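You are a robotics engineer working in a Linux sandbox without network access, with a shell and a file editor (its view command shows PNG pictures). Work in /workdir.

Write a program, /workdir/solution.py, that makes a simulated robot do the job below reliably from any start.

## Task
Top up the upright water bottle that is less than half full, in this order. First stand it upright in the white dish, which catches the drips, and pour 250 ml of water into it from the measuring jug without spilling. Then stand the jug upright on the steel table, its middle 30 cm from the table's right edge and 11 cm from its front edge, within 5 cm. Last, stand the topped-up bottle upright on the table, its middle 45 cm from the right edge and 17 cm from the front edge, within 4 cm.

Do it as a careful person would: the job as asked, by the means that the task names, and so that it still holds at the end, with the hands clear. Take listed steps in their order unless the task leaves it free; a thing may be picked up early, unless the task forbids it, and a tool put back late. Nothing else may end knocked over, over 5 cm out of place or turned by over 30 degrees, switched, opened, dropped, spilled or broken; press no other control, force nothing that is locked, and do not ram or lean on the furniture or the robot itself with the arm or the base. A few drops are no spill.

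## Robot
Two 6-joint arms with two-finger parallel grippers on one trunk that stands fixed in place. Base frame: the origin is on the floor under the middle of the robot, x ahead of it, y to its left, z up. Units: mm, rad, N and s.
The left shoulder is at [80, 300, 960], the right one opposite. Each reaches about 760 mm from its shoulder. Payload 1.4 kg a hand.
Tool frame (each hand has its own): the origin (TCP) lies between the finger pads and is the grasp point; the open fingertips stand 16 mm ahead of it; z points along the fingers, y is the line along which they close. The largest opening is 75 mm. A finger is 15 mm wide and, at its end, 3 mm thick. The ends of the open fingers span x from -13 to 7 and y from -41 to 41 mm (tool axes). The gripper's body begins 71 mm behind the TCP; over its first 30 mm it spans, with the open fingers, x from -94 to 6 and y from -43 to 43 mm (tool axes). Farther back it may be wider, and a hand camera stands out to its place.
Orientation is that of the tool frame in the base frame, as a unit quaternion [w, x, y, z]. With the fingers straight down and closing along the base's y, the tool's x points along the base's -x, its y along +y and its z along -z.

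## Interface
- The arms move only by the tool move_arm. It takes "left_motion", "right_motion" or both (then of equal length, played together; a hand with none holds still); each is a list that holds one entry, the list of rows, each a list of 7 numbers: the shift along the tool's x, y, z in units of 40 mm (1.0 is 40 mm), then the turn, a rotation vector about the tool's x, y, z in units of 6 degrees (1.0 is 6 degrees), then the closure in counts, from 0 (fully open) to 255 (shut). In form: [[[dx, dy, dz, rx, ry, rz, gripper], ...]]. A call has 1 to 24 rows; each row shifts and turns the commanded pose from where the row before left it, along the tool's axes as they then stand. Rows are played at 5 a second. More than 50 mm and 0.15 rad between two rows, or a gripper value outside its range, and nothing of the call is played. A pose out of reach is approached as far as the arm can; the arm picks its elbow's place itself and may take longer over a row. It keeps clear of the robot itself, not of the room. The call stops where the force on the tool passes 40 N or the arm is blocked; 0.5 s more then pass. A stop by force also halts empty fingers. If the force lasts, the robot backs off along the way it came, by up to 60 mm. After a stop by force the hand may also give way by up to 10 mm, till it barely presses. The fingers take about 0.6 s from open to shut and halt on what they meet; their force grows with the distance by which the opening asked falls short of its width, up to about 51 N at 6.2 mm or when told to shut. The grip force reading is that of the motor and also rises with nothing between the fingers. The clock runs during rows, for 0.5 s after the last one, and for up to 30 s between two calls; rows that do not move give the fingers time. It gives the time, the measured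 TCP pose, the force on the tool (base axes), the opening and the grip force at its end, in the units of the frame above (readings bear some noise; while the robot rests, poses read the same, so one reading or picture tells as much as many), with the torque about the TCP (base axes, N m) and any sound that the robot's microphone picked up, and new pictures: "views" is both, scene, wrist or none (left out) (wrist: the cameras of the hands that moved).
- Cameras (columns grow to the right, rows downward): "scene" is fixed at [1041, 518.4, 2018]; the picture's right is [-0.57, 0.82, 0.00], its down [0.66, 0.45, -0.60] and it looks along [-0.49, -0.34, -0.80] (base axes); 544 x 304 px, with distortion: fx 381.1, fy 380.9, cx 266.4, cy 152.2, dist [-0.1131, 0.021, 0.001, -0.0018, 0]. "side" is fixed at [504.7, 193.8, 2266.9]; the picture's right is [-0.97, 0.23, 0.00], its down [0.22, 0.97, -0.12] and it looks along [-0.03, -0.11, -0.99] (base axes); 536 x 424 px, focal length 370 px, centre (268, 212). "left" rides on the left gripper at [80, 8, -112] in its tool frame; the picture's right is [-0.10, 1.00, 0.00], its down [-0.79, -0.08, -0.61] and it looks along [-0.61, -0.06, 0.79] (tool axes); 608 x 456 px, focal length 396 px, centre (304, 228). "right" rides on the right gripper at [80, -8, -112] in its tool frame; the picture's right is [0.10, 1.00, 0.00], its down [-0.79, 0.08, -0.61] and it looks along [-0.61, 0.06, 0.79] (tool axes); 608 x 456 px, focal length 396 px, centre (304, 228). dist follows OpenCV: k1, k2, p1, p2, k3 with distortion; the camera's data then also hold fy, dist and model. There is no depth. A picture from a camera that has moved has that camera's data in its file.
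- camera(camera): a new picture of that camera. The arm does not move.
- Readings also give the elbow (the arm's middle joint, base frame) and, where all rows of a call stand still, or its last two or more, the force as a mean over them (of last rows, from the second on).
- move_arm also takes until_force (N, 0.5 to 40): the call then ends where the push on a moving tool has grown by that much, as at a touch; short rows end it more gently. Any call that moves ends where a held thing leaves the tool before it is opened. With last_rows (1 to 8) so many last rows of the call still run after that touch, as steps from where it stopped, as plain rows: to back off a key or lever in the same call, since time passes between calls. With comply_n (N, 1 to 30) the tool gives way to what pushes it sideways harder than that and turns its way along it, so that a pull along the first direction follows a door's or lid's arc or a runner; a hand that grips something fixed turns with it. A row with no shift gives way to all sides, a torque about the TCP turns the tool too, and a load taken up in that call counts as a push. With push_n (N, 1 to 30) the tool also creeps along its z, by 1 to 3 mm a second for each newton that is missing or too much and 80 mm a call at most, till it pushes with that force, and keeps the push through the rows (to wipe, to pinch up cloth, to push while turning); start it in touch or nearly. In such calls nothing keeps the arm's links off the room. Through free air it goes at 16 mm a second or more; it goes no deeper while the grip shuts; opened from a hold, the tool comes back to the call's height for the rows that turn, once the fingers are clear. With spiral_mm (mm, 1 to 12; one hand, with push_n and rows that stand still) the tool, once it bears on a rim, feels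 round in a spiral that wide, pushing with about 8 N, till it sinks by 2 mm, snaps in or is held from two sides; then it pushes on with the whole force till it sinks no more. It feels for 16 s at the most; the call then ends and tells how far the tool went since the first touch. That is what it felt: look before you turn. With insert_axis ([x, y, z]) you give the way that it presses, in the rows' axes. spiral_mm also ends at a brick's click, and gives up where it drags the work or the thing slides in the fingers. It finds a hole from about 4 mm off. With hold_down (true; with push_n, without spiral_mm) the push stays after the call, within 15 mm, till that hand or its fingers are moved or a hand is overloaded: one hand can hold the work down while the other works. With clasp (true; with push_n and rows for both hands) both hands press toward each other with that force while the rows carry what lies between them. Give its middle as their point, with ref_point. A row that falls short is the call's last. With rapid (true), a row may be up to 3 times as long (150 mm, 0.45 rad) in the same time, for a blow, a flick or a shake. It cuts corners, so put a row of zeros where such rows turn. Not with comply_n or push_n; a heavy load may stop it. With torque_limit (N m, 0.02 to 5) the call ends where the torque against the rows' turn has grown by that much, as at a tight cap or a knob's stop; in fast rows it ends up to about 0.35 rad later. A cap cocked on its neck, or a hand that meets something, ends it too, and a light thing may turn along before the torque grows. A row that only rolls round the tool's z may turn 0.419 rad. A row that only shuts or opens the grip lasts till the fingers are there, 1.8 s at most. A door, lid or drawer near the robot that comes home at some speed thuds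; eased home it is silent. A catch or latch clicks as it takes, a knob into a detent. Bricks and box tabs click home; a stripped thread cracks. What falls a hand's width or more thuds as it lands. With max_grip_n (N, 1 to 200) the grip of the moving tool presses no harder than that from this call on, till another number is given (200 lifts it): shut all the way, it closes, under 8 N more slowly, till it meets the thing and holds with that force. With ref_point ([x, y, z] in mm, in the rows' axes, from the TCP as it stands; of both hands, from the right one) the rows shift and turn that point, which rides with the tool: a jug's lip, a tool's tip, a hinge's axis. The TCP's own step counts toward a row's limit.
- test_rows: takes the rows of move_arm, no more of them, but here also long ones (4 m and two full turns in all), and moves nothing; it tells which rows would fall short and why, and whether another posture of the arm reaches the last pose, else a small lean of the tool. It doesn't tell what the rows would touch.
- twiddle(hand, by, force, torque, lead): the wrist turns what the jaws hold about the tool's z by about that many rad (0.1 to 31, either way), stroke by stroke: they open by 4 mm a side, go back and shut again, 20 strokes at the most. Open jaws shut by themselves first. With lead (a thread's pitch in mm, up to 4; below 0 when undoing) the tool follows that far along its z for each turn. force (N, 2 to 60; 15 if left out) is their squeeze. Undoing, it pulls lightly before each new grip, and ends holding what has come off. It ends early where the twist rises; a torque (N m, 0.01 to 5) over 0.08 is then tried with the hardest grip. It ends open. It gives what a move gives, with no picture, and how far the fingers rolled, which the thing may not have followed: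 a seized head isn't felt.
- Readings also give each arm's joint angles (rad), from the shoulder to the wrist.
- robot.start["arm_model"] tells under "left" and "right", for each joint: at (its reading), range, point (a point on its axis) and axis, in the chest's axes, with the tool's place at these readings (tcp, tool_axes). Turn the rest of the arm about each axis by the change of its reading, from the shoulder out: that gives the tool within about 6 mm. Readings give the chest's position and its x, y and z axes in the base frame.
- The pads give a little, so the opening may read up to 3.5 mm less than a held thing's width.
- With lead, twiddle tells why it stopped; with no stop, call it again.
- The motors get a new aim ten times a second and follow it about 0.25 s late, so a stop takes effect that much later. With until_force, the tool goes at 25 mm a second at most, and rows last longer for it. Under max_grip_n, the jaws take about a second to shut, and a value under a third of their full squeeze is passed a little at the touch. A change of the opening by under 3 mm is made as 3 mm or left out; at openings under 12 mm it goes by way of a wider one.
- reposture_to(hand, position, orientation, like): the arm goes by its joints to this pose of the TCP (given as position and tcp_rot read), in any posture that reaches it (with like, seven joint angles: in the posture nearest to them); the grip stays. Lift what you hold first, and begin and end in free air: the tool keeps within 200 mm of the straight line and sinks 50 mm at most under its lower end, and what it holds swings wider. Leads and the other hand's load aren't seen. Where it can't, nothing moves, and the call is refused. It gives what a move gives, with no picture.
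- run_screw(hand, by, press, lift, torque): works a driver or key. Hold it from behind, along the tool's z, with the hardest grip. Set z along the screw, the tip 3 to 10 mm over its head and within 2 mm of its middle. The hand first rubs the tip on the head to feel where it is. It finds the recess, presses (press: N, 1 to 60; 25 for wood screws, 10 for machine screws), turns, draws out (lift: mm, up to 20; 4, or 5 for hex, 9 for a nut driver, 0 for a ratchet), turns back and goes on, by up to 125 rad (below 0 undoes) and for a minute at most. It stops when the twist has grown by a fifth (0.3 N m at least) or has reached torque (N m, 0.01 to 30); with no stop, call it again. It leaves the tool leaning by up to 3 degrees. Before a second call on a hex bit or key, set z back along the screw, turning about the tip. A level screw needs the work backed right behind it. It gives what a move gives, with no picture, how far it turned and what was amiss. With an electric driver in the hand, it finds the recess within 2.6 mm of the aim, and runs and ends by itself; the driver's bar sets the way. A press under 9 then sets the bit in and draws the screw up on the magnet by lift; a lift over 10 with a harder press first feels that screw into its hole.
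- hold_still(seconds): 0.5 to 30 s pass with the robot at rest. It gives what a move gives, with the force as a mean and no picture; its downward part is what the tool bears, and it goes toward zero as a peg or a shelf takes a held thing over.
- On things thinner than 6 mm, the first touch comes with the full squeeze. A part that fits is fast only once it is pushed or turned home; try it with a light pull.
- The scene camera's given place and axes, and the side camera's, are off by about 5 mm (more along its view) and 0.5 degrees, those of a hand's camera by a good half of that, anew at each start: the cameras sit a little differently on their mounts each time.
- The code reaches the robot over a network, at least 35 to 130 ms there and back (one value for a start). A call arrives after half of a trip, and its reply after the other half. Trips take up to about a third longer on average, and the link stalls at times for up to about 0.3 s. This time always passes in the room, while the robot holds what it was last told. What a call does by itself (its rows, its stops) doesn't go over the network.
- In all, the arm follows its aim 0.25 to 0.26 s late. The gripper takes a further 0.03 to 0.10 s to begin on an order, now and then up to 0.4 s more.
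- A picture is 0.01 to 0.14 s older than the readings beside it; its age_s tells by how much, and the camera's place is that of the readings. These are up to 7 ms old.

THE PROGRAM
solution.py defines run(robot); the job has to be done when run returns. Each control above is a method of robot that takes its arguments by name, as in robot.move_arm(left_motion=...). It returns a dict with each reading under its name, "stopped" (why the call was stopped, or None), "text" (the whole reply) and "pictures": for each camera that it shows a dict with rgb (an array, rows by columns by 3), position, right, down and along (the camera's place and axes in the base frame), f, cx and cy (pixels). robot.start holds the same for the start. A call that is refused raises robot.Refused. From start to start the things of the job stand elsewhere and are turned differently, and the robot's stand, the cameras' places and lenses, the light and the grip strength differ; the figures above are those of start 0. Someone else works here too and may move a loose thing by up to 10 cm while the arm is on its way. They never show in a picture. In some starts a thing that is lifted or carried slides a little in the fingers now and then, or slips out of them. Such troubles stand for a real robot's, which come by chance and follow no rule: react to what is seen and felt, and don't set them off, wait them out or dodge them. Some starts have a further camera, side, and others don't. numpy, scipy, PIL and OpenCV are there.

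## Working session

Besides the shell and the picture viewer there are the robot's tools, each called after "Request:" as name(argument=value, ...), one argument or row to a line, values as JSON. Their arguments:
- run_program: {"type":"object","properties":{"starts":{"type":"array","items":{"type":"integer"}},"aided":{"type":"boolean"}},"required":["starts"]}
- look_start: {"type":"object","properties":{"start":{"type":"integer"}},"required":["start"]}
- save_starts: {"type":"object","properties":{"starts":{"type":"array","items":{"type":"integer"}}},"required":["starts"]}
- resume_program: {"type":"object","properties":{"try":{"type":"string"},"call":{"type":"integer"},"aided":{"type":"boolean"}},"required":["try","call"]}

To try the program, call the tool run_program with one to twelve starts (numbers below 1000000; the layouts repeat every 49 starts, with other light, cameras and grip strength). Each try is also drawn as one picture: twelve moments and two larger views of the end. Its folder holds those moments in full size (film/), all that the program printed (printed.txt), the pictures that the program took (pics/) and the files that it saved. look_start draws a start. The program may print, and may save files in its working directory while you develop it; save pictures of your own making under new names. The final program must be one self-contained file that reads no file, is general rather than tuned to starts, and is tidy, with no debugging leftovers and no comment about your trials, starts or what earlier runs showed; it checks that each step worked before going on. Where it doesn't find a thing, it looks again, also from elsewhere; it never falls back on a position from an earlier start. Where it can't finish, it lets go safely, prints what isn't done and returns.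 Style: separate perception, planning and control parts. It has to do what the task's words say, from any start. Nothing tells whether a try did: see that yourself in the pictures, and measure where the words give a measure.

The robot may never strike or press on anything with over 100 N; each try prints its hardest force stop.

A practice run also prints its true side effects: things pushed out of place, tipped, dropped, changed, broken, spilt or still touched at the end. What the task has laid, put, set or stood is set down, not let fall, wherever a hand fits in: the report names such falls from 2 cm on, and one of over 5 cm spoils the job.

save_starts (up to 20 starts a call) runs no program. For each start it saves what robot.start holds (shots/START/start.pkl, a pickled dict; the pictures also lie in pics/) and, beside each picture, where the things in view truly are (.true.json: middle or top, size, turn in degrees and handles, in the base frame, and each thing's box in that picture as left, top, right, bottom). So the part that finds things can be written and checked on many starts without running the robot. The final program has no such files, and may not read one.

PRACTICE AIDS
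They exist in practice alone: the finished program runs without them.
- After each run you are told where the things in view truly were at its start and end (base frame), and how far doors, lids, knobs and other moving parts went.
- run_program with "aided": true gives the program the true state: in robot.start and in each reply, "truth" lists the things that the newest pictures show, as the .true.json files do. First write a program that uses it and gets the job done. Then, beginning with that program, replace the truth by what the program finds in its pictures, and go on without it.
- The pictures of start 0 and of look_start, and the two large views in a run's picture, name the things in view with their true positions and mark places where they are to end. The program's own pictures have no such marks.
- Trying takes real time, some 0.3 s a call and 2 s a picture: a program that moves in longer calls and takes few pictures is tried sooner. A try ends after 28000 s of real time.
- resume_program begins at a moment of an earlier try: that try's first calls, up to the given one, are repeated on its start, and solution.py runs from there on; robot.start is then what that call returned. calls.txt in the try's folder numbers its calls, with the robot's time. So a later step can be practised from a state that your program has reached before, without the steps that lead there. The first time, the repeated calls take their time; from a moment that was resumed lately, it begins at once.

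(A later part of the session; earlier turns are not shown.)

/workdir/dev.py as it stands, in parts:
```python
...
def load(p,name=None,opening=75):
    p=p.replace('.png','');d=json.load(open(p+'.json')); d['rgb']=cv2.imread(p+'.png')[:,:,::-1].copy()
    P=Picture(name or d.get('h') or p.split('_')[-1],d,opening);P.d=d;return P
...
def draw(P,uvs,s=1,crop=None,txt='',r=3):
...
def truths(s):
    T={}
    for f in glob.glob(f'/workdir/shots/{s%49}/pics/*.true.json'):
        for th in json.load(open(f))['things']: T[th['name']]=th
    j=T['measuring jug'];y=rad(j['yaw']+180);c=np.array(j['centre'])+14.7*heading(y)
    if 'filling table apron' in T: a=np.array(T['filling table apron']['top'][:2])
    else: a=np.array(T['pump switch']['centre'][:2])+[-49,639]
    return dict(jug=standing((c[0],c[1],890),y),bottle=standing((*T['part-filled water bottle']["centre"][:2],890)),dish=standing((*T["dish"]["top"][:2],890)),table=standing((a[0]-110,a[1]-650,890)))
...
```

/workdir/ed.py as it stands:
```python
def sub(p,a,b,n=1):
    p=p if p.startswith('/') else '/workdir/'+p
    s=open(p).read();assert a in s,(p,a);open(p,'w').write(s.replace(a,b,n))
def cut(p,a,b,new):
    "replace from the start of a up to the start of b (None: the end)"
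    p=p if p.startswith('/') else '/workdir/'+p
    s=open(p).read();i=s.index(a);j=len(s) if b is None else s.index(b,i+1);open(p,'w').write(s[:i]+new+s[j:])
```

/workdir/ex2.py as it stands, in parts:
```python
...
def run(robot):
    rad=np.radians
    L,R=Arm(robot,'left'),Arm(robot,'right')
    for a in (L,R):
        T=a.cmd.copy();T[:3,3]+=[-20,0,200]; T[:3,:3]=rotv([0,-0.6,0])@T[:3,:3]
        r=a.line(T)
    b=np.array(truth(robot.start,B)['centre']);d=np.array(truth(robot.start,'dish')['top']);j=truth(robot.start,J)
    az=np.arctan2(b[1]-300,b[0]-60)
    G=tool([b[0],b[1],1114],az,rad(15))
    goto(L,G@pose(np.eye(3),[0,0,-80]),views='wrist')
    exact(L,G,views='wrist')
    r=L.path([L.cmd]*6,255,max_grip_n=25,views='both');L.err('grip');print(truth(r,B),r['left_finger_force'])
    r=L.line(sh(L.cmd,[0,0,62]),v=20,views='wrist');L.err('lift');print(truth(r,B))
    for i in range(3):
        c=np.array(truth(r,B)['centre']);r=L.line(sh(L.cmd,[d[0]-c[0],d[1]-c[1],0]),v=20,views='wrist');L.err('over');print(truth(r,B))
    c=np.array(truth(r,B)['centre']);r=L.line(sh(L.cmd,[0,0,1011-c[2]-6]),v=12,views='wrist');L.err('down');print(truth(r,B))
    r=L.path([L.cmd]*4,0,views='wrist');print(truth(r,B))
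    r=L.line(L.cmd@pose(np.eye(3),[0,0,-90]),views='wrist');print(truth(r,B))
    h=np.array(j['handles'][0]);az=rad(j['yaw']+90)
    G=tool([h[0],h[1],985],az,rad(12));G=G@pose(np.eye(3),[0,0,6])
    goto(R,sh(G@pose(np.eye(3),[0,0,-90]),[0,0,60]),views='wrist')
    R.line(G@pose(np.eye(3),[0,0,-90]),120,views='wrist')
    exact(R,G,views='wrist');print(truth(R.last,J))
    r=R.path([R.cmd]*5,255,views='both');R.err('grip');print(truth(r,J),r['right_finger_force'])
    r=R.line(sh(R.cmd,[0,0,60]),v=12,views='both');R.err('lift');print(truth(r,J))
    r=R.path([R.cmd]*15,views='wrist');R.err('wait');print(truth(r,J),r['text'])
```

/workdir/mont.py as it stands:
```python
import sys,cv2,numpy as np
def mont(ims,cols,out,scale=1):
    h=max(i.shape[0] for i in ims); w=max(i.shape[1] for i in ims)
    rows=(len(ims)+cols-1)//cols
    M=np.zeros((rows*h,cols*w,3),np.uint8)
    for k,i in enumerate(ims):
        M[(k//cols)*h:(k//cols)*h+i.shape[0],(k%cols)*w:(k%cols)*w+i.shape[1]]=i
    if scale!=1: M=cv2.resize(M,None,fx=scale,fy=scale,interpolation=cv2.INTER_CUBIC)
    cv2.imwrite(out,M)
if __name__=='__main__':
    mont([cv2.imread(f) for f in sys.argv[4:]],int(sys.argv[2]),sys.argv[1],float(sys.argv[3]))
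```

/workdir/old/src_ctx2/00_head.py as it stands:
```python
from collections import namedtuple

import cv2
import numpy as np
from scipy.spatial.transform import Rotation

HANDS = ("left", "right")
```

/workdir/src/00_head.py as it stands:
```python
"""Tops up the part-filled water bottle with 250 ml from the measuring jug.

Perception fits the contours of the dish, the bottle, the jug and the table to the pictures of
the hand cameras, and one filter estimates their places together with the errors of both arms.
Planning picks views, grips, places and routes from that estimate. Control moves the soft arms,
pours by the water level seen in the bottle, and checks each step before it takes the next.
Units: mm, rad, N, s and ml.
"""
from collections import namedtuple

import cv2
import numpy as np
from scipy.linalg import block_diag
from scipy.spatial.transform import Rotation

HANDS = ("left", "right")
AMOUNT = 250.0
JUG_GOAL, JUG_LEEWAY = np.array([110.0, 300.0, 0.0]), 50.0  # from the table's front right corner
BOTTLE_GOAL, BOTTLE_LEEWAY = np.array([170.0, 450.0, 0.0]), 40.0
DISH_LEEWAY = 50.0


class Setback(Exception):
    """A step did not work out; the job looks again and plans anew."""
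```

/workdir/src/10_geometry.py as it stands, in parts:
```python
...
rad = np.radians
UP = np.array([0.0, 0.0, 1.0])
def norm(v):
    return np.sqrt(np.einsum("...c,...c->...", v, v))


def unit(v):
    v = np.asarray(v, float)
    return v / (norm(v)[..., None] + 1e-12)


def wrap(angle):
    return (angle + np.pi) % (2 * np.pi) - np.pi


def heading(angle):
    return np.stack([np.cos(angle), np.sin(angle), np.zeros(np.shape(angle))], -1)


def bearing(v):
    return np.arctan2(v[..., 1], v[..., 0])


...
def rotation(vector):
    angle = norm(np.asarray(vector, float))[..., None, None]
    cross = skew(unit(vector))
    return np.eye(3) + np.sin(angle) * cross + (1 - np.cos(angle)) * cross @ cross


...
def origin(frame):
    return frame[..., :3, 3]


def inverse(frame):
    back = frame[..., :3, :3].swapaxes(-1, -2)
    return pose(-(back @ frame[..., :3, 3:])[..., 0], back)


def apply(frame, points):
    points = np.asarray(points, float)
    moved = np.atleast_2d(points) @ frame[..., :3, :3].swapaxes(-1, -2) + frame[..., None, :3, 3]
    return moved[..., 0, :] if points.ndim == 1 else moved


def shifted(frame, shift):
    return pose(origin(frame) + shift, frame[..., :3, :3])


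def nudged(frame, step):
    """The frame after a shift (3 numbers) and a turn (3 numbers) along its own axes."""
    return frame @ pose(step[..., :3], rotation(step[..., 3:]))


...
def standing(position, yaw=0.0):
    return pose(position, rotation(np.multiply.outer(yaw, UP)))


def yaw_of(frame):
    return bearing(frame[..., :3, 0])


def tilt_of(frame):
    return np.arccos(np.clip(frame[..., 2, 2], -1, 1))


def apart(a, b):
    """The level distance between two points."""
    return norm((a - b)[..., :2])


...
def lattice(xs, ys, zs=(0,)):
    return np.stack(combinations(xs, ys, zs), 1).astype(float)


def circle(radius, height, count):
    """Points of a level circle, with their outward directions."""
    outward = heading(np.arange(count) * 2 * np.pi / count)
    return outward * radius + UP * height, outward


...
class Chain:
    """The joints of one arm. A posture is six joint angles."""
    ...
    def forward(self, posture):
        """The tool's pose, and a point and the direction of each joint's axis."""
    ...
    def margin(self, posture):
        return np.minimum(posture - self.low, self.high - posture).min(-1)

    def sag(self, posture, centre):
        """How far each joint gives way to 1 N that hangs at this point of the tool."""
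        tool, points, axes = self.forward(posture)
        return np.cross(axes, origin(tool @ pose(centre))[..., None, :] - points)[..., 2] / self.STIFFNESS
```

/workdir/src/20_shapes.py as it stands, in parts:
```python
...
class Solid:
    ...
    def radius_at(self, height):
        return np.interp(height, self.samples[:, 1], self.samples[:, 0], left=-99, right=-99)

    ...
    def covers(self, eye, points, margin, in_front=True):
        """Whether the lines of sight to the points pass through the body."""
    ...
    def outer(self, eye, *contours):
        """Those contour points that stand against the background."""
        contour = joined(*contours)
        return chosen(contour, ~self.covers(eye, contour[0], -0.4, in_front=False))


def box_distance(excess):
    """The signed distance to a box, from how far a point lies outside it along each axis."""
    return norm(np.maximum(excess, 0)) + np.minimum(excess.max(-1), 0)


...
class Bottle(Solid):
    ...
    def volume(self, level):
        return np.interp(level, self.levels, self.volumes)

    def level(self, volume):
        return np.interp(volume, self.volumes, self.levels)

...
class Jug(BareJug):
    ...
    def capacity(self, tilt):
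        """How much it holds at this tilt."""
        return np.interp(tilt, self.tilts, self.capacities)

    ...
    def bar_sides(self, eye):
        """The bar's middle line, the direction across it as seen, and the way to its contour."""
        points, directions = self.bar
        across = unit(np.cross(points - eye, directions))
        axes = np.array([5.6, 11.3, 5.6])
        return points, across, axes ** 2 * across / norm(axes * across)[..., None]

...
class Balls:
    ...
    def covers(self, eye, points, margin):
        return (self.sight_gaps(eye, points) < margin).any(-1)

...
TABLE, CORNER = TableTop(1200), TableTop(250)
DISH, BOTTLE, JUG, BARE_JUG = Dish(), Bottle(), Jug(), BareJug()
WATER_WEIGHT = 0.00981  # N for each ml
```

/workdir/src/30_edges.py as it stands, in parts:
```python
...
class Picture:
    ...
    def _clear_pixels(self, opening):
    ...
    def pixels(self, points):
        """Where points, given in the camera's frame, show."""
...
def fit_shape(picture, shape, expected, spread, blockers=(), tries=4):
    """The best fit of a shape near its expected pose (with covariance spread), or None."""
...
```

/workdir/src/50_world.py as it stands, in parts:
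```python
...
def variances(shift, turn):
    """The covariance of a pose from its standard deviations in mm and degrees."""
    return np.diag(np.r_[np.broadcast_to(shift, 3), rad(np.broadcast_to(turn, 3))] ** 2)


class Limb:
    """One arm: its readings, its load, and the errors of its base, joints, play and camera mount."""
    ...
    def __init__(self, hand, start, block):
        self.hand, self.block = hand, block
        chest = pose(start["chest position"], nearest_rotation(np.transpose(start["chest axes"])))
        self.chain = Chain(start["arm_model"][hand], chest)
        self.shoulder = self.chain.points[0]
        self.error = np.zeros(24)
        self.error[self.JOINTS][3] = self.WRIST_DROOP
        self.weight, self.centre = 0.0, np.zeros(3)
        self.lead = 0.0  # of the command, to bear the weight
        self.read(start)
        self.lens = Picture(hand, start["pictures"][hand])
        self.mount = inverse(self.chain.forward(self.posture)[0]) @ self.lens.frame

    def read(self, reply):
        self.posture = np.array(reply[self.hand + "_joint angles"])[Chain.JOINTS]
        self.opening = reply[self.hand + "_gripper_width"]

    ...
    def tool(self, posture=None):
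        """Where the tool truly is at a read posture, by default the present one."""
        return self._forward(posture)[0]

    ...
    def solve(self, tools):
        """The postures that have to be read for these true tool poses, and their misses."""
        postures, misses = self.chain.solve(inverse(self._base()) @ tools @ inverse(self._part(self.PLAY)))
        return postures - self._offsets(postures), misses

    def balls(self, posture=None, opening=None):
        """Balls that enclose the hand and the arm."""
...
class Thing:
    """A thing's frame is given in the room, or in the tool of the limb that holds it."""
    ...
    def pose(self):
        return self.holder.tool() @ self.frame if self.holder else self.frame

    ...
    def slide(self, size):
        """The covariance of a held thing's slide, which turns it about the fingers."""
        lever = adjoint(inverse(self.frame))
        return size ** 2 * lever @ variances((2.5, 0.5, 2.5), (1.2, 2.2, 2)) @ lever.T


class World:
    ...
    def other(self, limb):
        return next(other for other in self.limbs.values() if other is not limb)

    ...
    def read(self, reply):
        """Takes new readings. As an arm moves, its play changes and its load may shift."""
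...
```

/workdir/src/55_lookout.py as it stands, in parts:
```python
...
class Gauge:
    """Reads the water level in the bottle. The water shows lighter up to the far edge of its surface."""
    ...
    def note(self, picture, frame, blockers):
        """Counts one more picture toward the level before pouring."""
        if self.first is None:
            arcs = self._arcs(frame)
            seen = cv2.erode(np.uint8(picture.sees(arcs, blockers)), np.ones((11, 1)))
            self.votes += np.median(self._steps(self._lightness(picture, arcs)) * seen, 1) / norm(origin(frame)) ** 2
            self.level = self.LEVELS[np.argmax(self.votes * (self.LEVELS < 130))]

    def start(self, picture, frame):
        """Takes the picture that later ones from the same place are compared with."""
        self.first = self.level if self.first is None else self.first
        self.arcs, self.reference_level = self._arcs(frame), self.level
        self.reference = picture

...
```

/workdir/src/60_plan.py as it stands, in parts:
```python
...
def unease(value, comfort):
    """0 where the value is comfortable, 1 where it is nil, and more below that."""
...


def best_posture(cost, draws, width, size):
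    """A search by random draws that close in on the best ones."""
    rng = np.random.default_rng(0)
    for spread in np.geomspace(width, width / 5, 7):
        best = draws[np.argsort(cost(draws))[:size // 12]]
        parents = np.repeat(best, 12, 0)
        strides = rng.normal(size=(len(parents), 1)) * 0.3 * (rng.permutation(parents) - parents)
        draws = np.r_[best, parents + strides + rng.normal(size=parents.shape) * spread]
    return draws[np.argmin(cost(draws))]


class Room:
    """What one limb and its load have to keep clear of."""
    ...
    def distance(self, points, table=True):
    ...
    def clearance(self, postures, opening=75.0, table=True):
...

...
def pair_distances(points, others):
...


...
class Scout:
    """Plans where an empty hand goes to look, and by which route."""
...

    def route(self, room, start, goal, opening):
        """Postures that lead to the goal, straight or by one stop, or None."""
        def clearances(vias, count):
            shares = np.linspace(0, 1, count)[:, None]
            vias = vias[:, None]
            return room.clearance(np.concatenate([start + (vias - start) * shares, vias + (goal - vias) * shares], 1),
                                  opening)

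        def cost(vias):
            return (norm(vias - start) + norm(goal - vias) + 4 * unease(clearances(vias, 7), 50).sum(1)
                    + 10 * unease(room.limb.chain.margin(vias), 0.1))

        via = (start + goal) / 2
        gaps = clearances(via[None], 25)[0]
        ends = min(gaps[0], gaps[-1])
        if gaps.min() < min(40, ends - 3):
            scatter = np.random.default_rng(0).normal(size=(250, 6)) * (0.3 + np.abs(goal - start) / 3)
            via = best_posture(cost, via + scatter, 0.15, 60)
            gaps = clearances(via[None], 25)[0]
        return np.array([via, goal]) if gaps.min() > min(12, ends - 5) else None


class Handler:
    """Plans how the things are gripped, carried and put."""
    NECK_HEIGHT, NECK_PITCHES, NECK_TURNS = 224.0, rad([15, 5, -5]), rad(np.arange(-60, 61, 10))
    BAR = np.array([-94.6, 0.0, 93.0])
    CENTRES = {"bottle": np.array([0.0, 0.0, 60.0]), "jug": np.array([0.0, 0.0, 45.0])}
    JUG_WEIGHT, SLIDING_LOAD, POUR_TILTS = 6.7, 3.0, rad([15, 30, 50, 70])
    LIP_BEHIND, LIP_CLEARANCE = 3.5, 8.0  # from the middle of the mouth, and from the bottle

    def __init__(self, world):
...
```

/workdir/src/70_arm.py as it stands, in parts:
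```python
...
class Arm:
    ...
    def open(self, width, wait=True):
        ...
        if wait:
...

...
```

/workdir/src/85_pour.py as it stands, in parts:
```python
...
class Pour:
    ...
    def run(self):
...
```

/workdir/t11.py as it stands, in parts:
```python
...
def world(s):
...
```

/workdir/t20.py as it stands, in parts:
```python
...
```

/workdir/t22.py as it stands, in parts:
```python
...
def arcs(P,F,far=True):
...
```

```bash
cd /workdir && cat t22.py t23.py | head -80; cat mock.py; ls runs; ls runs/015_start14/pics | head -100 | tr '\n' ' '; cat t12.py | head -40
```

```text
from t20 import *
LV=np.arange(10,216,1.)
def arcs(P,F,far=True):
    eye=origin(inverse(F));a=bearing(eye);r=BOTTLE.radius_at(LV)-1.5
    sign=np.where((eye[2]>LV)==far,np.pi,0)
    ang=a+sign[:,None]+rad(np.arange(-50,51,5))
    pts=heading(ang)*r[:,None,None]+LV[:,None,None]*UP
    c=apply(F,pts.reshape(-1,3)).reshape(pts.shape)
    return P.sample(P.pixels(c)),P.sees(c)
def stepf(v,k):
    c=np.cumsum(np.r_[v[:1].repeat(k,0),v,v[-1:].repeat(k+1,0)],0);n=len(v)
    return (2*c[k:k+n]-c[:n]-c[2*k:2*k+n])/k
if __name__=='__main__':
  ims=[]
  for R in REF:
    if 'bottle' in R and R['bottle'][2]>.55:
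        D,P=lp(R['s'],R['tag']);c,m=arcs(P,R['bottle'][0]);c2,_=arcs(P,R['bottle'][0],False)
        ims.append(plot(LV,[np.median(stepf(c[...,ch],5),1) for ch in range(3)]+[-np.median(stepf(c2[...,1],5),1)],-.2,.3,f"{R['s']}{R['tag']}",[75]))
  mont(ims[:24],4,'v/a.png')
from t22 import *
fs=sorted(glob.glob('runs/015_start14/pics/*_left.png'))[1:]
P0=load(fs[0],'left')
F=inverse(P0.frame)@pose((561,-17,894));f=fit_shape(P0,BOTTLE,F,variances(12,2.5),[],tries=8);print(f.score,f.share)
c0,m=arcs(P0,f.frame);ims=[];st=[]
for p in fs:
    P=load(p,'left');c,m=arcs(P,f.frame);d=c-c0
    ims.append(plot(LV,[np.median(d[...,ch],1) for ch in range(3)]+[np.median(stepf(c[...,0]+c[...,1],5),1)/2,np.median(stepf(d[...,0]+d[...,1],5),1)/2],-.2,.4,p[-12:-9],[50,75,100,125,150]));st.append(strip(P,f.frame))
mont(ims,4,'v/a.png');mont(st,12,'v/b.png');a,b=cv2.imread('v/a.png'),cv2.imread('v/b.png');mont([a,b],1,'v/a.png')
import sys,pickle,json,glob,runpy,os,time,numpy as np
from kin import *
class Mock:
    class Refused(Exception): pass
    def __init__(s,n):
        s.start=pickle.load(open(f'/workdir/shots/{n}/start.pkl','rb'));T={}
        for f in glob.glob(f'/workdir/shots/{n}/pics/*.true.json'):
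            for th in json.load(open(f))['things']: T[th['name']]=th
        s.start['truth']=list(T.values());s.r=dict(s.start);s.k={h:Kin(s.start['arm_model'][h]) for h in('left','right')};s.n=0
        s.T={h:pose(Rot.from_quat(np.roll(s.r[h+'_tcp_rot'],-1)).as_matrix(),s.r[h+'_position']) for h in s.k}
    def camera(s,camera): return s.r
    def move_arm(s,**kw):
        s.n+=1;s.r=dict(s.r)
        for h in s.k:
            if h+'_motion' not in kw: continue
            q=np.array(s.r[h+'_joint angles'])[IDX];assert len(kw[h+'_motion'][0])<=24
            for w in kw[h+'_motion'][0]:
                w=np.array(w);assert np.linalg.norm(w[:3])*40<=50 and np.linalg.norm(w[3:6])*np.radians(6)<=.15,w
                s.T[h]=s.T[h]@pose(rotv(w[3:6]*np.radians(6)),w[:3]*40);q,e=s.k[h].ik(s.T[h],q);s.r['clock']+=.2
            F=s.k[h].fk(q);s.r[h+'_position']=F[:3,3].tolist();s.r[h+'_tcp_rot']=np.roll(Rot.from_matrix(F[:3,:3]).as_quat(),1).tolist();s.r[h+'_joint angles']=np.insert(q,2,0).tolist()
        return s.r
if __name__=='__main__':
    os.makedirs('/tmp/mock',exist_ok=True);os.chdir('/tmp/mock')
    for n in sys.argv[1:]:
        t=time.time();m=Mock(int(n));runpy.run_path('/workdir/solution.py')['run'](m);print('done',n,m.n,'calls',round(time.time()-t,1),'s')
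003_start3
004_start3
005_start14
006_start14
007_start0
007_start10
007_start34
007_start5
008_start0
008_start10
008_start34
008_start5
009_start14
010_start14
011_start14
012_start14
013_start14
014_start14
015_start14
016_start0
016_start1
016_start13
016_start14
016_start21
016_start23
016_start28
016_start35
016_start4
016_start6
035_left.json 035_left.png 036_left.json 036_left.png 047_left.json 047_left.png 050_left.json 050_left.png 053_left.json 053_left.png 057_left.json 057_left.png 060_left.json 060_left.png 063_left.json 063_left.png 067_left.json 067_left.png 070_left.json 070_left.png 073_left.json 073_left.png 077_left.json 077_left.png 080_left.json 080_left.png from dev import *
def lp(s,tag):
    D=pickle.load(open(f'runs/016_start{s}/{tag}.pkl','rb'));return D,Picture(D['hand'],D['d'],D['w'])
if __name__=='__main__':
    ims=[]
    for s in (0,13):
        for tag in 'abcdef':
            D,P=lp(s,tag);ims.append(draw(P,[],txt=f'{s}{tag}'))
    mont(ims,3,'v/a.png',0.8)
    ims=[]
    for s in (0,):
        for w in (42,25,10):
          for h in ('left','right'):
            D,P=lp(s,f'w{w}{h}');im=draw(P,[],txt=f'{s} {h} {D["w"]:.1f}')
            c,_=cv2.findContours(np.uint8(P.clear),cv2.RETR_LIST,cv2.CHAIN_APPROX_NONE);cv2.drawContours(im,c,-1,(0,0,255),1);ims.append(im)
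    mont(ims,2,'v/b.png',1)
```

```bash
cd /workdir && cat > t26.py <<'E'
from dev import *
fs=sorted(glob.glob('runs/015_start14/pics/*_left.png'))[1:]
P0=load(fs[0],'left')
F=inverse(P0.frame)@pose((561,-17,894));f=fit_shape(P0,BOTTLE,F,variances(12,2.5),[],tries=8);print(f.score,f.share)
g=Gauge();g.note(P0,f.frame,[]);print(g.level);g.start(P0,f.frame)
ims=[]
for p in fs:
    P=load(p,'left');t=time.time();g.read(P);print(p[-12:-9],g.level,round(g.poured),round(time.time()-t,3))
    k=int(g.level-12)
    ims.append(draw(P,[P.pixels(g.arcs[k])[[0,-1]]],txt=p[-12:-9]))
mont(ims[3:],3,'v/a.png',.8)
E
timeout 100 python3 t26.py
```

```text
0.30586343845882097 0.9419354838709677
74.0
036 74.0 0 0.002
047 74.0 0 0.002
050 74.0 0 0.002
053 74.0 0 0.002
057 74.0 0 0.002
060 74.0 0 0.002
063 74.0 0 0.002
067 78.0 11 0.002
070 83.0 26 0.002
073 98.0 68 0.002
077 109.0 97 0.002
080 121.0 125 0.002
```

View /workdir/v/a.png

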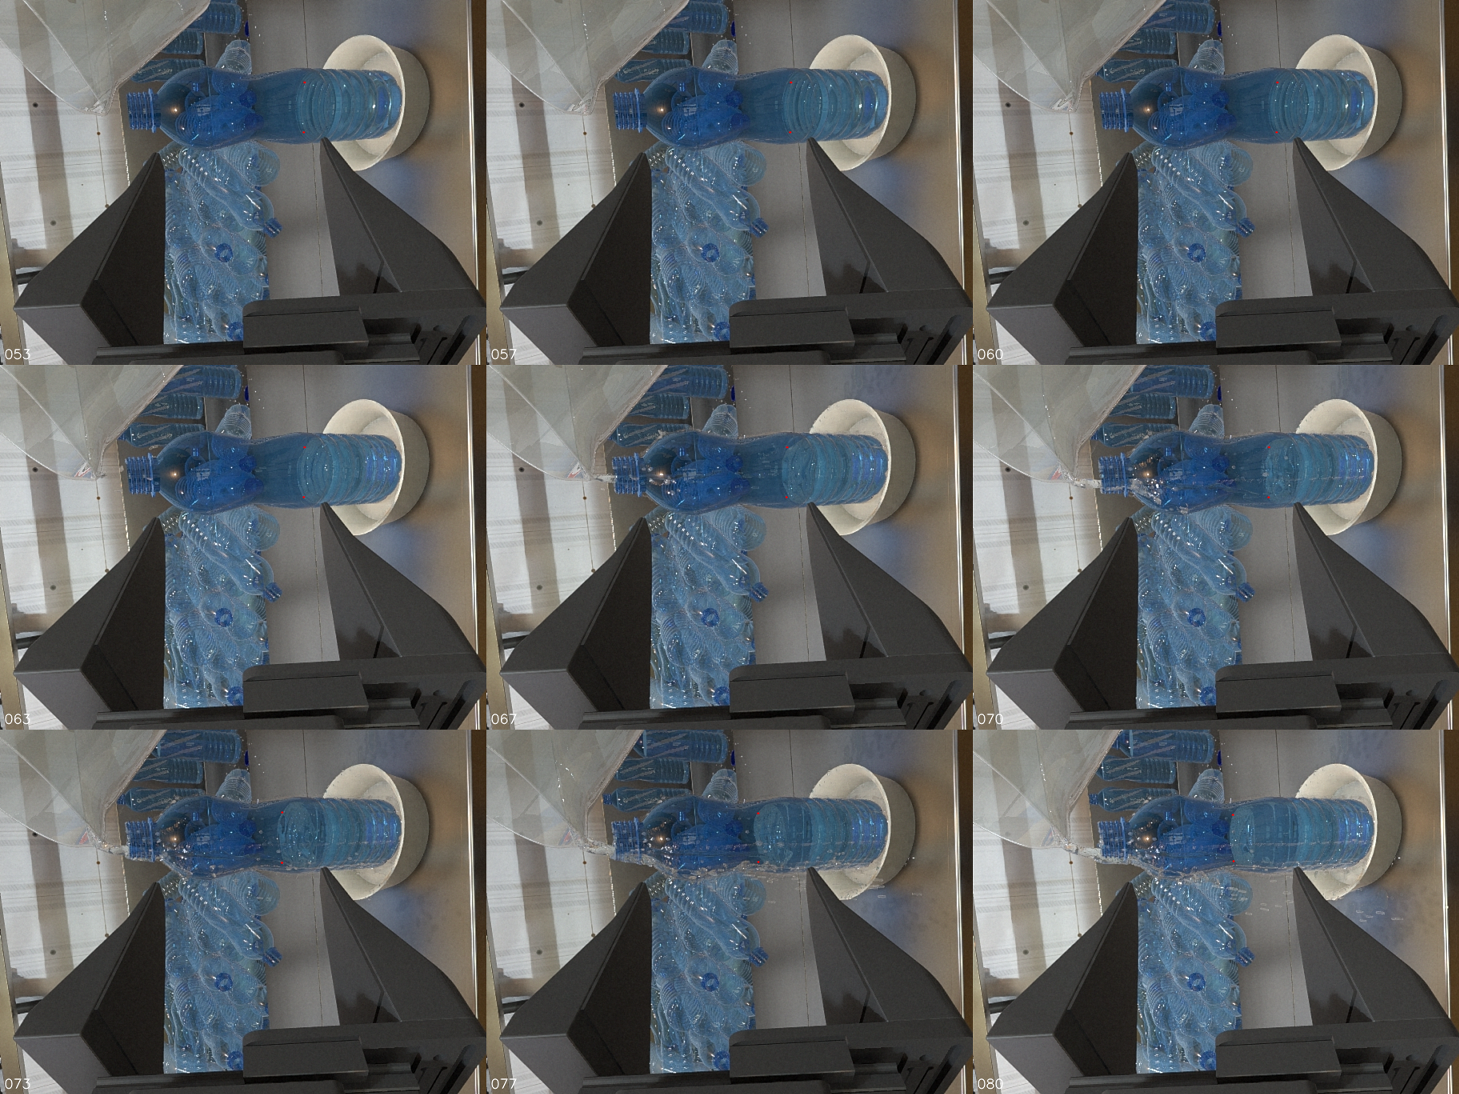

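```bash
cd /workdir
cat > mock2.py <<'E'
"offline mock: soft arms, grasping, dish drag, pouring, crude renderer"
from dev import *
import traceback,io,contextlib
class Obj:
    def __init__(s,name,shape,frame): s.name,s.shape,s.frame,s.holder,s.rel,s.mode=name,shape,frame,None,None,None
class Mock:
    class Refused(Exception): pass
    def __init__(s,n,nudge=False,slide=False,slip=False,save=None):
        s.rng=np.random.default_rng(n);s.start=pickle.load(open(f'/workdir/shots/{n%49}/start.pkl','rb'));T=truths(n)
        s.L={h:Limb(h,s.start,None) for h in HANDS};s.cmd={};s.closure={h:0. for h in HANDS};s.clock=0.;s.calls=0;s.pics=0;s.save=save
        for h,l in s.L.items():
            l.error=l.error+np.linalg.cholesky(Limb.SPREAD)@s.rng.normal(size=24)*.9;s.cmd[h]=l.posture.copy()
        s.table=T['table'];s.dish,s.bottle,s.jug=Obj('dish',DISH,T['dish']),Obj('bottle',BOTTLE,T['bottle']),Obj('jug',JUG,T['jug'])
        s.things=[s.dish,s.bottle,s.jug];s.home=origin(s.dish.frame).copy()
        s.vj=s.rng.uniform(480,700);s.vb=s.vb0=BOTTLE.volume(74);s.air=[];s.spill=0;s.flow=0;s.cpu=time.process_time();s.cpusum=0
        s.notes={};s.nudge=s.rng.uniform(3,60) if nudge else None;s.slide=slide;s.slip=s.rng.uniform(1,25) if slip else None;s.heldtime=0
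        s.bias=s.rng.normal(size=3)*.004
        s.bg=cv2.resize(s.rng.uniform(70,120,(12,16,1)).astype(np.float32).repeat(3,2),(608,456),interpolation=cv2.INTER_CUBIC)
        s.noise=s.rng.normal(size=(500,650,3)).astype(np.float32)*2.5
    def note(s,k,v,worse=max):
        old=s.notes.get(k);s.notes[k]=(round(float(v),1),round(s.clock)) if old is None or worse(old[0],v)!=old[0] else old
    def weight(s,o): return {'jug':1+s.vj*WATER_WEIGHT,'bottle':.25+s.vb*WATER_WEIGHT}[o.name]
    def floor(s,o): return 894 if o is s.bottle and apart(origin(o.frame),origin(s.dish.frame))<40 else 890
    def held(s,h): return next((o for o in s.things if o.holder==h),None)
    def step(s,dt):
        s.clock+=dt
        for h,l in s.L.items():
            o=s.held(h);fr=np.array([.006,.008,.008,.02,.02,.02])
            def at(w):
                q=l.posture
                for _ in range(2):
                    want=s.cmd[h]-w*l.chain.sag(q,l.centre);q=np.clip(l.posture,want-fr,want+fr)
                return q
            if o is None or o.mode=='rim':
                l.weight=0;l.posture=at(min(s.weight(o)*.4,3) if o else 0)
                if o:
                    F=l.tool()@o.rel;p=apply(F,o.pt);F=standing((0,0,890),yaw_of(F));o.frame=shifted(F,(p-apply(F,o.pt))*(1,1,0));s.note('rim z err',abs(p[2]-890-o.pt[2]))
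            else:
                c=Handler.CENTRES[o.name]+((25*tilt_of(o.frame),0,0) if o is s.jug else 0);l.centre=apply(o.rel,c);W=s.weight(o)
                def low(w):
                    l.weight=w;F=l.tool(at(w))@o.rel;return F[2,3]-s.floor(o)
                w=W
                if low(W)<0:
                    a,b=-60,W
                    for _ in range(12):
                        w=(a+b)/2
                        if low(w)<0:b=w
                        else:a=w
                    s.note('press '+o.name,-w)
                l.weight=w;l.posture=at(w);o.frame=l.tool()@o.rel
                if w==W:
                    s.heldtime+=dt
                    if s.slide and s.rng.random()<dt/12:
                        o.rel=nudged(o.rel,np.linalg.cholesky(Thing.slide(type('x',(),{'frame':o.rel}),1.5)+1e-9*np.eye(6))@s.rng.normal(size=6));print(f'   [slide {o.name} {s.clock:.0f}]')
                    if s.slip and s.heldtime>s.slip and o.frame[2,3]<960 and (o is s.jug or not 40<apart(origin(o.frame),origin(s.dish.frame))<95):
                        s.slip=None;print(f'   [slip {o.name} {s.clock:.0f}]');s.release(o);l.opening=0
            # fingers
            want=75*(1-s.closure[h]/255);o=s.held(h)
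            if o and want>l.opening+1:s.release(o);o=None
            if not o:
                l.opening=float(np.clip(want,l.opening-90*dt,l.opening+125*dt))
                if want<5:s.grasp(h)
        b,d=origin(s.bottle.frame),origin(s.dish.frame)
        if b[2]<930:
            g=apart(b,d)
            if 22<g<50: s.dish.frame=shifted(s.dish.frame,unit((b-d)*(1,1,0))*(g-22));s.note('dish pulled',g-22)
            elif 50<=g<88: s.note('HIT bottle-dish',min(g-50,88-g))
        for o in s.things[1:]:
            for p in s.things:
                if p is not o and not(o is s.bottle and p is s.dish):
                    g=p.shape.distance(apply(inverse(p.frame)@o.frame,o.shape.skin)).min()
                    if g<0:s.note(f'HIT {o.name}-{p.name}',-g)
        bl={h:l.balls() for h,l in s.L.items()}
        for h,B in bl.items():
            for p in s.things:
                g=(p.shape.distance(apply(inverse(p.frame),B.centres))-B.radii)[0 if p is s.dish else 6:].min()
                if g<0:s.note(f'HIT {h}-{p.name}',-g)
            bx=Room.FURNITURE+origin(s.table);e=B.centres[:,None];g=(box_distance(np.maximum(bx[:,0]-e,e-bx[:,1]))-B.radii[:,None]).min(0)
            if g.min()<0:s.note(f'HIT {h}-box{np.argmin(g)}',-g.min())
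        g=(pair_distances(bl['left'].centres,bl['right'].centres)-bl['right'].radii-bl['left'].radii[:,None]).min()
        if g<0:s.note('HIT arms',-g)
        # water
        F=s.jug.frame;head=max(s.vj-JUG.capacity(tilt_of(F))-15,0);s.flow=17*(head/60)**2;out=min(s.flow*dt,head);s.vj-=out
        if out>.01:
            hit=apply(F,JUG.LIP)+heading(yaw_of(F))*(1+s.flow*.2);m=apply(s.bottle.frame,BOTTLE.MOUTH);off=apart(hit,m)
            s.note('stream off',off);s.note('flow',s.flow);s.note('lip low',hit[2]-m[2],min);s.note('lip high',hit[2]-m[2])
            share=np.clip((13.5-off)/6,0,1);s.air.append((s.clock+.25,out*share));s.spill+=out*(1-share)
        s.vb+=sum(v for t,v in s.air if t<=s.clock);s.air=[a for a in s.air if a[0]>s.clock]
        if s.nudge and s.clock>s.nudge:
            o=s.things[s.rng.integers(3)];F=shifted(o.frame,heading(s.rng.uniform(0,7))*s.rng.uniform(40,100));rel=origin(F)-origin(s.table)
            free=all(p is o or apart(origin(F),origin(p.frame))>150 and apart(origin(o.frame),origin(p.frame))>40 for p in s.things) and 60<rel[0]<230 and rel[1]>170
            free=free and all((o.shape.distance(apply(inverse(G),B.centres))-B.radii).min()>30 for B in bl.values() for G in (F,o.frame))
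            if free and not o.holder:
                o.frame=F;s.nudge=None;print(f'   [nudge {o.name} {s.clock:.0f}]')
                if o is s.dish:s.home=origin(F).copy()
    def grasp(s,h):
        l=s.L[h];T=l.tool();rim=[p for p in JUG.rim[0]-UP*5]
        for o,mode,pts,w in [(s.bottle,'neck',np.outer(np.arange(214,233,2),UP),24),(s.jug,'bar',JUG.bar[0],10),(s.jug,'rim',np.array(rim),2)]:
            if l.opening>w:continue
            P=apply(inverse(T)@o.frame,pts);ok=(np.abs(P[:,0]+3)<10)&(P[:,2]<(12 if mode!='neck' else 8))&(P[:,2]>-30)&(np.abs(P[:,1])<(36 if mode=='neck' else 18))
            if ok.any() and not o.holder and l.opening>w-20:
                k=np.argmin(np.where(ok,norm(P*(1,.1,.3)),1e9));s.note('grasp off '+mode,abs(P[k,1]))
                o.rel=shifted(inverse(T)@o.frame,(0,-P[k,1],0));o.holder,o.mode,o.pt=h,mode,pts[k];l.opening=w;l.centre=apply(o.rel,Handler.CENTRES[o.name])
                if mode=='bar':o.rel=pose(axes=rotation((rad(s.rng.normal()*1),0,rad(s.rng.normal()*2.5))))@o.rel
                return
    def release(s,o):
        s.note('fall '+o.name,o.frame[2,3]-s.floor(o));s.note('tilt at release',np.degrees(tilt_of(o.frame)))
        o.frame=standing((*origin(o.frame)[:2],s.floor(o)),yaw_of(o.frame));o.holder=None
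    def begin(s):
        dt=time.process_time()-s.cpu;s.cpusum+=dt;s.calls+=1
        assert s.calls<1500
        for _ in range(int(np.ceil((dt+.09)/.4))):s.step((dt+.09)/np.ceil((dt+.09)/.4))
    def reply(s,stopped=None):
        r={'clock':s.clock,'stopped':stopped,'text':''}
        for h,l in s.L.items():
            r[h+'_joint angles']=np.insert(l.posture,2,0).tolist();r[h+'_gripper_width']=l.opening;r[h+'_force']=[0,0,0];r[h+'_finger_force']=0
        s.cpu=time.process_time();return r
    def ik(s,h,T):
        q,miss=s.L[h].chain.solve(T);c=s.L[h].chain
        q=s.cmd[h]+wrap(q-s.cmd[h])
        if miss>3 or c.margin(q)<-.01:s.note('short '+h,max(miss,-c.margin(q)*300))
        return np.clip(q,c.low-.2,c.high)
    def move_arm(s,max_grip_n=None,views=None,**kw):
        s.begin()
        for h in HANDS:
            for row in kw.get(h+'_motion',[[]])[0]:
                row=np.array(row);assert len(kw[h+'_motion'][0])<=24 and 0<=row[6]<=255
                if norm(row[:3])*40>50 or norm(row[3:6])*rad(6)>.15:print('REFUSED',row);raise s.Refused('row too long')
                s.cmd[h]=s.ik(h,nudged(s.L[h].chain.forward(s.cmd[h])[0],row[:6]*np.repeat([40,rad(6)],3)));s.closure[h]=row[6];s.step(.2)
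        s.step(.25);s.step(.25)
        for h,l in s.L.items():s.note('lead at rows',norm(origin(l.chain.forward(s.cmd[h])[0])-origin(l.chain.forward(l.posture)[0])))
        return s.reply()
    def reposture_to(s,hand,position,orientation,like):
        s.begin();a=s.cmd[hand];b=np.array(like)[Chain.JOINTS]
        for k in (.33,.67,1,1):s.cmd[hand]=a+(b-a)*k;s.step(.2)
        return s.reply()
    def camera(s,camera):
        s.begin();s.pics+=1;l=s.L[camera];d=dict(s.start['pictures'][camera]);d['rgb']=s.render(l)
        F=l.chain.forward(l.posture)[0]@l.mount;d.update(position=origin(F),right=F[:3,0],down=F[:3,1],along=F[:3,2])
        if s.save:cv2.imwrite(f'{s.save}/{s.pics:03d}_{camera}.png',d['rgb'][:,:,::-1])
        s.cpu=time.process_time();return {'pictures':{camera:d}}
    def render(s,l):
        C=inverse(l.camera());im=s.bg.copy();P=l.lens
        def px(F,p):
            c=apply(C@F,np.array(p,float));return np.int32(np.clip(P.pixels(c[c[:,2]>25]),-3000,3000)*8)
        def mask(polys,hull=True):
            m=np.zeros((456,608),np.uint8)
            for p in polys:
                if len(p)>2:cv2.fillPoly(m,[cv2.convexHull(p) if hull else p],255,cv2.LINE_AA,3)
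            return cv2.erode(m,np.ones((2,2)))//2+cv2.erode(m,np.ones((2,2)),anchor=(0,0))//2
        def blend(m,col,a=1.):
            x,y,w,h=cv2.boundingRect(m);k=m[y:y+h,x:x+w,None]*np.float32(a/255);v=im[y:y+h,x:x+w];v+=(np.float32(col)-v)*k
        def line(p,col,closed=False):
            m=np.zeros((456,608),np.uint8);cv2.polylines(m,[p],closed,255,1,cv2.LINE_AA,3);blend(m,col)
        blend(mask([px(s.table,lattice(np.linspace(0,600,20),np.linspace(0,1300,30)))]),(125,122,120))
        for pts,_,k in TABLE.lines[:2]:line(px(s.table,pts),(230,230,225))
        eye=origin(l.camera());order=sorted(s.things,key=lambda o:-apart(origin(o.frame),eye)-(50 if o is s.dish else 0))
        for o in order:
            F=o.frame
            if o is s.dish:
                blend(mask([px(F,np.r_[circle(50.7,0,40)[0],circle(58.5,38,40)[0]])]),(160,156,140));blend(mask([px(F,circle(61.2,40,60)[0])]),(225,220,200))
            elif o is s.bottle:
                S=np.r_[BOTTLE.samples[:-1:2],[(12.6,232.5)]];rings=[circle(r,z,24)[0] for r,z in S]
                blend(mask([px(F,np.r_[a,b]) for a,b in zip(rings,rings[1:])]),(30,70,125),.85)
                lv=BOTTLE.level(s.vb)+s.rng.normal()*min(s.flow/8,2);zs=np.linspace(3,lv,14);rings=[circle(BOTTLE.radius_at(z)-1.5,z,24)[0] for z in zs]
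                blend(mask([px(F,np.r_[a,b]) for a,b in zip(rings,rings[1:])]),(58,100,140),.9)
                if apart(origin(F),origin(s.dish.frame))<40:
                    a=bearing(apply(inverse(s.dish.frame),eye))+np.linspace(-1,1,20)
                    blend(mask([px(s.dish.frame,np.r_[heading(a)*50.7,heading(a[::-1])*58.5+UP*38])],False),(160,156,140))
            else:
                W=JUG.wall[:,::4];rings=[circle(50.6,1.7,60)[0],W[8],W[16],W[19],W[22],JUG.rim[0]]
                blend(mask([px(F,np.r_[a,b]) for a,b in zip(rings,rings[1:])]),(185,185,178),.33);line(px(F,JUG.rim[0]),(200,200,195),True)
                e=apply(inverse(F),eye);p,_,r=JUG.bar_sides(e);vis=~JUG.covers(e,p,0)
                blend(mask([px(F,[p[k]+r[k],p[k]-r[k],p[k+1]+r[k+1],p[k+1]-r[k+1]]) for k in range(len(p)-1) if vis[k]]),(195,195,188),.55)
        o=next(x for x in s.L.values() if x is not l);B=o.balls();c=apply(C,B.centres);m=np.zeros((456,608),np.uint8)
        near=min(norm(origin(t.frame)-eye) for t in s.things)
        for p,r in zip(c,B.radii):
            if p[2]>r and norm(p)<near+60:cv2.circle(m,tuple(int(v) for v in np.clip(P.pixels(p),-3000,3000)),int(.7*r*P.focal[0]/p[2]),255,-1)
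        blend(m,(45,45,45));blend(cv2.erode(np.uint8(~P._clear_pixels(l.opening))*255,np.ones((15,15))),(40,40,40))
        a,b=s.rng.integers(40,size=2);return np.uint8(np.clip(im+s.noise[a:a+456,b:b+608],0,255))
    def result(s):
        t=origin(s.table);j=apart(apply(s.jug.frame,(-14.7,0,0)),t+JUG_GOAL);j2=apart(origin(s.jug.frame),t+JUG_GOAL);b=apart(origin(s.bottle.frame),t+BOTTLE_GOAL);d=apart(origin(s.dish.frame),s.home)
        ok=max(j,j2)<50 and b<40 and d<50 and abs(s.vb-s.vb0-250)<25 and s.spill<5 and not any(o.holder for o in s.things)
        return f"{'OK  ' if ok else 'FAIL'} in {s.vb-s.vb0:.0f} spill {s.spill:.0f} jug {j:.0f}/{j2:.0f} bottle {b:.0f} dish {d:.0f} t {s.clock:.0f} cpu {s.cpusum:.0f} calls {s.calls} pics {s.pics}"
def trace(cls,names,M):
    for n in names:
        f=cls.__dict__[n];f=getattr(f,'orig',f)
        def g(self,*a,_f=f,_n=n,**k):
            print(f'  {M.clock:6.1f} {_n}');return _f(self,*a,**k)
        g.orig=f;setattr(cls,n,g)
if __name__=='__main__':
    opts={a:True for a in sys.argv[1:] if a in('nudge','slide','slip')};V='-v' in sys.argv
    for n in [int(a) for a in sys.argv[1:] if a.isdigit()]:
        if 'save' in sys.argv:os.system('rm -rf /tmp/mp;mkdir -p /tmp/mp');opts['save']='/tmp/mp'
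        M=Mock(n,**opts);t=time.time()
        if V:
            trace(Job,'find_table find_things stand_bottle_in_dish stand_bottle_on_table draw_dish turn_jug take_jug pour stand_jug'.split(),M);trace(Pour,['_stream','_pause'],M)
        try:run(M)
        except Exception:traceback.print_exc(limit=-5,file=sys.stdout)
        print(n,M.result(),f'({time.time()-t:.0f}s)');print('    ',' '.join(f'{k}={v[0]}@{v[1]}' for k,v in M.notes.items() if V or k.startswith(('HIT','short','stream')) or k.startswith(('fall','press','grasp')) and v[0]>6),flush=True)
E
export OMP_NUM_THREADS=1 OPENBLAS_NUM_THREADS=1; timeout 300 python3 mock2.py 14 -v save
```

```text
     3.6 find_table
     9.0 find_things
    26.8 stand_bottle_in_dish
    53.0 draw_dish
    58.2 turn_jug
    79.8 take_jug
    99.8 pour
   119.9 _stream
   150.4 _pause
   156.1 stand_jug
   170.0 stand_bottle_on_table
Setback: there is no free way for the right hand
   173.2 stand_bottle_on_table
Setback: there is no free way for the right hand
   173.2 stand_bottle_on_table
Setback: there is no free way for the right hand
   173.2 stand_bottle_on_table
Setback: there is no free way for the right hand
   173.2 stand_bottle_on_table
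Setback: there is no free way for the right hand
   173.2 stand_bottle_on_table
Setback: there is no free way for the right hand
   173.2 stand_bottle_on_table
Setback: there is no free way for the right hand
   173.2 stand_bottle_on_table
Setback: there is no free way for the right hand
   173.2 stand_bottle_on_table
Setback: there is no free way for the right hand
Not done: standing the bottle at its place
14 FAIL in 247 spill 0 jug 5/10 bottle 107 dish 0 t 173 cpu 25 calls 169 pics 62 (33s)
     lead at rows=63.0@139 grasp off neck=5.0@43 press bottle=0.2@55 fall bottle=-0.0@56 tilt at release=1.0@56 grasp off rim=1.6@71 rim z err=31.3@77 fall jug=0.0@167 grasp off bar=0.8@92 press jug=-0.8@93 HIT jug-bottle=3.8@121 stream off=2.7@130 flow=23.5@133 lip low=8.6@147 lip high=11.9@130
```

```bash
cd /workdir && export OMP_NUM_THREADS=1 OPENBLAS_NUM_THREADS=1; (timeout 570 python3 mock2.py 0 1 2 3 4 5 6 7 8 9 10 11 12 13 > /tmp/m1.txt 2>&1 &) ; cat > t27.py <<'E'
from mock2 import *
f=Scout.route
def g(self,room,start,goal,opening):
    r=f(self,room,start,goal,opening)
    if r is None:
        P=start+(goal-start)*np.linspace(0,1,12)[:,None];B=room.limb.balls(P,opening)
        D=room.distance(B.centres)-B.radii;print(D.min(1),D.argmin(1));print(start,goal,origin(room.limb.tool(start)),origin(room.limb.tool(goal)))
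        print('other',origin(self.world.other(room.limb).tool()),[ (t.name,t.spot) for t in self.world.loose]);traceback.print_stack(limit=5)
        pickle.dump((self.world,room.limb.hand,start,goal,opening),open('/tmp/route.pkl','wb'));raise SystemExit
    return r
Scout.route=g
run(Mock(int(sys.argv[1])))
E
timeout 200 python3 t27.py 14
```

```text
[ 16.85  -4.62 -16.92  -5.44   6.13  18.09  30.27  42.64  40.69  34.55  42.12  55.68] [0 0 0 0 3 3 3 3 0 0 0 0]
[-0.18  0.03  2.32 -0.57  1.28 -0.12] [ 0.5  -0.    1.75  0.07  1.59 -0.05] [ 525.21 -327.26 1006.41] [ 488.22  -56.17 1139.12]
other [ 511.11  138.   1190.93] [('dish', array([555.39, -17.06, 889.76])), ('bottle', array([555.36, -17.92, 894.41])), ('jug', array([ 579.01, -219.68,  889.96]))]  File "/workdir/src/90_job.py", line 130, in stand_bottle_on_table
    self.take_bottle([dish_spot + DISH.FLOOR, spot])
  File "/workdir/src/90_job.py", line 151, in take_bottle
    self.hands.take(limb, bottle, grip, later, near=[dish])
  File "/workdir/src/80_skills.py", line 63, in take
    self.go(limb, limb.solve(thing.pose @ grip.stand_off)[0], grip.opening)
  File "/workdir/src/80_skills.py", line 26, in go
    route = self.scout.route(Room(self.world, limb), limb.posture, posture, opening)
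  File "/workdir/t27.py", line 8, in g
    print('other',origin(self.world.other(room.limb).tool()),[ (t.name,t.spot) for t in self.world.loose]);traceback.print_stack(limit=5)
```

```bash
cd /workdir && cat > e1.py <<'E'
from ed import *
cut('src/60_plan.py','    def route(self, room, start, goal, opening):','class Handler:','''    def route(self, room, start, goal, opening):
        """Postures that lead to the goal, straight or by one or two stops, or None."""
        def corners(stops):
            rows = np.c_[np.tile(start, (len(stops), 1)), stops, np.tile(goal, (len(stops), 1))]
            return rows.reshape(len(stops), -1, 6)

        def clearances(stops, count):
            ways, shares = corners(stops)[:, :, None], np.linspace(0, 1, count)[:, None]
            return room.clearance(ways[:, :-1] + np.diff(ways, axis=1) * shares, opening).reshape(len(stops), -1)

        def cost(stops):
            ways = corners(stops)
            return (norm(np.diff(ways, axis=1)).sum(1) + 3 * (unease(clearances(stops, 9), 40) ** 2).sum(1)
                    + 10 * unease(room.limb.chain.margin(ways[:, 1:-1]), 0.1).sum(1))

        gaps = clearances(np.zeros((1, 0)), 50)[0]
        ends = min(gaps[0], gaps[-1])
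        if gaps.min() > min(30, ends - 3):
            return goal[None]
        for count in (1, 2, 2):
            shares = RANDOM.uniform(size=(300, count, 1))
            scatter = RANDOM.normal(size=(300, count, 6)) * RANDOM.uniform(0.1, 0.6, (300, 1, 1))
            draws = (start + (goal - start) * np.sort(shares, 1) + scatter).reshape(300, -1)
            stops = best_posture(cost, draws, 0.15, 72)
            if clearances(stops[None], 25).min() > min(15, ends - 5):
                return corners(stops[None])[0, 1:]
        return None


''')
sub('src/60_plan.py','''    rng = np.random.default_rng(0)
    for spread''','''    for spread''')
sub('src/60_plan.py','''rng.normal(size=(len(parents), 1)) * 0.3 * (rng.permutation(parents) - parents)''','''RANDOM.normal(size=(len(parents), 1)) * 0.3 * (RANDOM.permutation(parents) - parents)''')
sub('src/60_plan.py','''strides + rng.normal(''','''strides + RANDOM.normal(''')
sub('src/60_plan.py','''        rng = np.random.default_rng(0)
        azimuths, dips, rolls, distances, offsets = rng.uniform(''','''        azimuths, dips, rolls, distances, offsets = RANDOM.uniform(''')
sub('src/30_edges.py','''    rng = np.random.default_rng(0)
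''','')
s=open('src/30_edges.py').read().replace('rng.normal','RANDOM.normal');open('src/30_edges.py','w').write(s)
sub('src/00_head.py','DISH_LEEWAY = 50.0\n','DISH_LEEWAY = 50.0\nRANDOM = np.random.default_rng(0)\n')
sub('mock2.py',"g=p.shape.distance(apply(inverse(p.frame)@o.frame,o.shape.skin)).min()","g=p.shape.distance(apply(inverse(p.frame)@o.frame,JUG.wall[:,::6].reshape(-1,3) if o is s.jug else o.shape.skin)).min()+(3 if o.frame[2,3]>1000 or p.frame[2,3]>1000 else 0)")
E
python3 e1.py; export OMP_NUM_THREADS=1 OPENBLAS_NUM_THREADS=1; timeout 300 python3 mock2.py 14 15 16 17 -v | grep -v '^  '; sleep 120; uniq -c /tmp/m1.txt
```

```text
Done: poured 247 ml.
14 OK   in 249 spill 0 jug 6/9 bottle 4 dish 0 t 188 cpu 26 calls 189 pics 69 (30s)
Done: poured 247 ml.
15 OK   in 248 spill 0 jug 5/10 bottle 5 dish 0 t 188 cpu 24 calls 186 pics 68 (29s)
Done: poured 245 ml.
16 OK   in 243 spill 0 jug 5/10 bottle 4 dish 32 t 197 cpu 29 calls 190 pics 70 (34s)
Done: poured 242 ml.
17 OK   in 240 spill 0 jug 6/9 bottle 3 dish 34 t 180 cpu 26 calls 178 pics 65 (30s)
      9 Setback: there is no free way for the right hand
      1 Not done: standing the bottle at its place
      1 0 FAIL in 254 spill 0 jug 5/10 bottle 102 dish 0 t 179 cpu 26 calls 172 pics 62 (36s)
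      1      HIT right-jug=0.5@76 HIT jug-bottle=6.4@128 stream off=2.4@136
      1 Done: poured 247 ml.
      1 1 OK   in 249 spill 0 jug 4/11 bottle 21 dish 34 t 228 cpu 31 calls 223 pics 73 (35s)
      1      HIT right-jug=10.1@80 HIT jug-bottle=3.7@124 stream off=3.6@134
      1 Done: poured 247 ml.
      1 2 OK   in 248 spill 0 jug 4/11 bottle 4 dish 24 t 236 cpu 32 calls 225 pics 80 (37s)
      1      HIT right-jug=3.3@94 HIT jug-bottle=1.5@185 stream off=3.2@168
      1 Done: poured 253 ml.
      1 3 OK   in 251 spill 0 jug 5/10 bottle 3 dish 35 t 210 cpu 26 calls 200 pics 68 (31s)
      1      HIT jug-bottle=3.0@161 stream off=2.8@158
      9 Setback: there is no free way for the right hand
      1 Not done: standing the bottle at its place
      1 4 FAIL in 252 spill 0 jug 6/9 bottle 137 dish 0 t 183 cpu 25 calls 180 pics 63 (35s)
      1      HIT right-jug=1.9@73 HIT jug-bottle=1.5@128 stream off=3.1@153
      9 Setback: there is no free way for the right hand
      1 Not done: standing the bottle at its place
      1 5 OK   in 241 spill 0 jug 7/8 bottle 27 dish 0 t 174 cpu 25 calls 166 pics 62 (31s)
      1      short right=220.2@85 HIT arms=43.6@88 HIT right-jug=1.4@91 HIT right-box2=7.6@93 HIT jug-bottle=4.6@122 stream off=3.0@134
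      1 Setback: the bottle can't be brought over its place
      1 Done: poured 242 ml.
      1 6 OK   in 241 spill 0 jug 5/10 bottle 18 dish 34 t 318 cpu 34 calls 300 pics 80 (35s)
      1      HIT jug-bottle=2.7@142 stream off=3.1@150
      9 Setback: there is no free way for the right hand
      1 Not done: standing the bottle at its place
      1 7 FAIL in 240 spill 0 jug 6/9 bottle 111 dish 42 t 166 cpu 27 calls 159 pics 57 (33s)
      1      HIT jug-bottle=2.5@114 stream off=4.1@124
```

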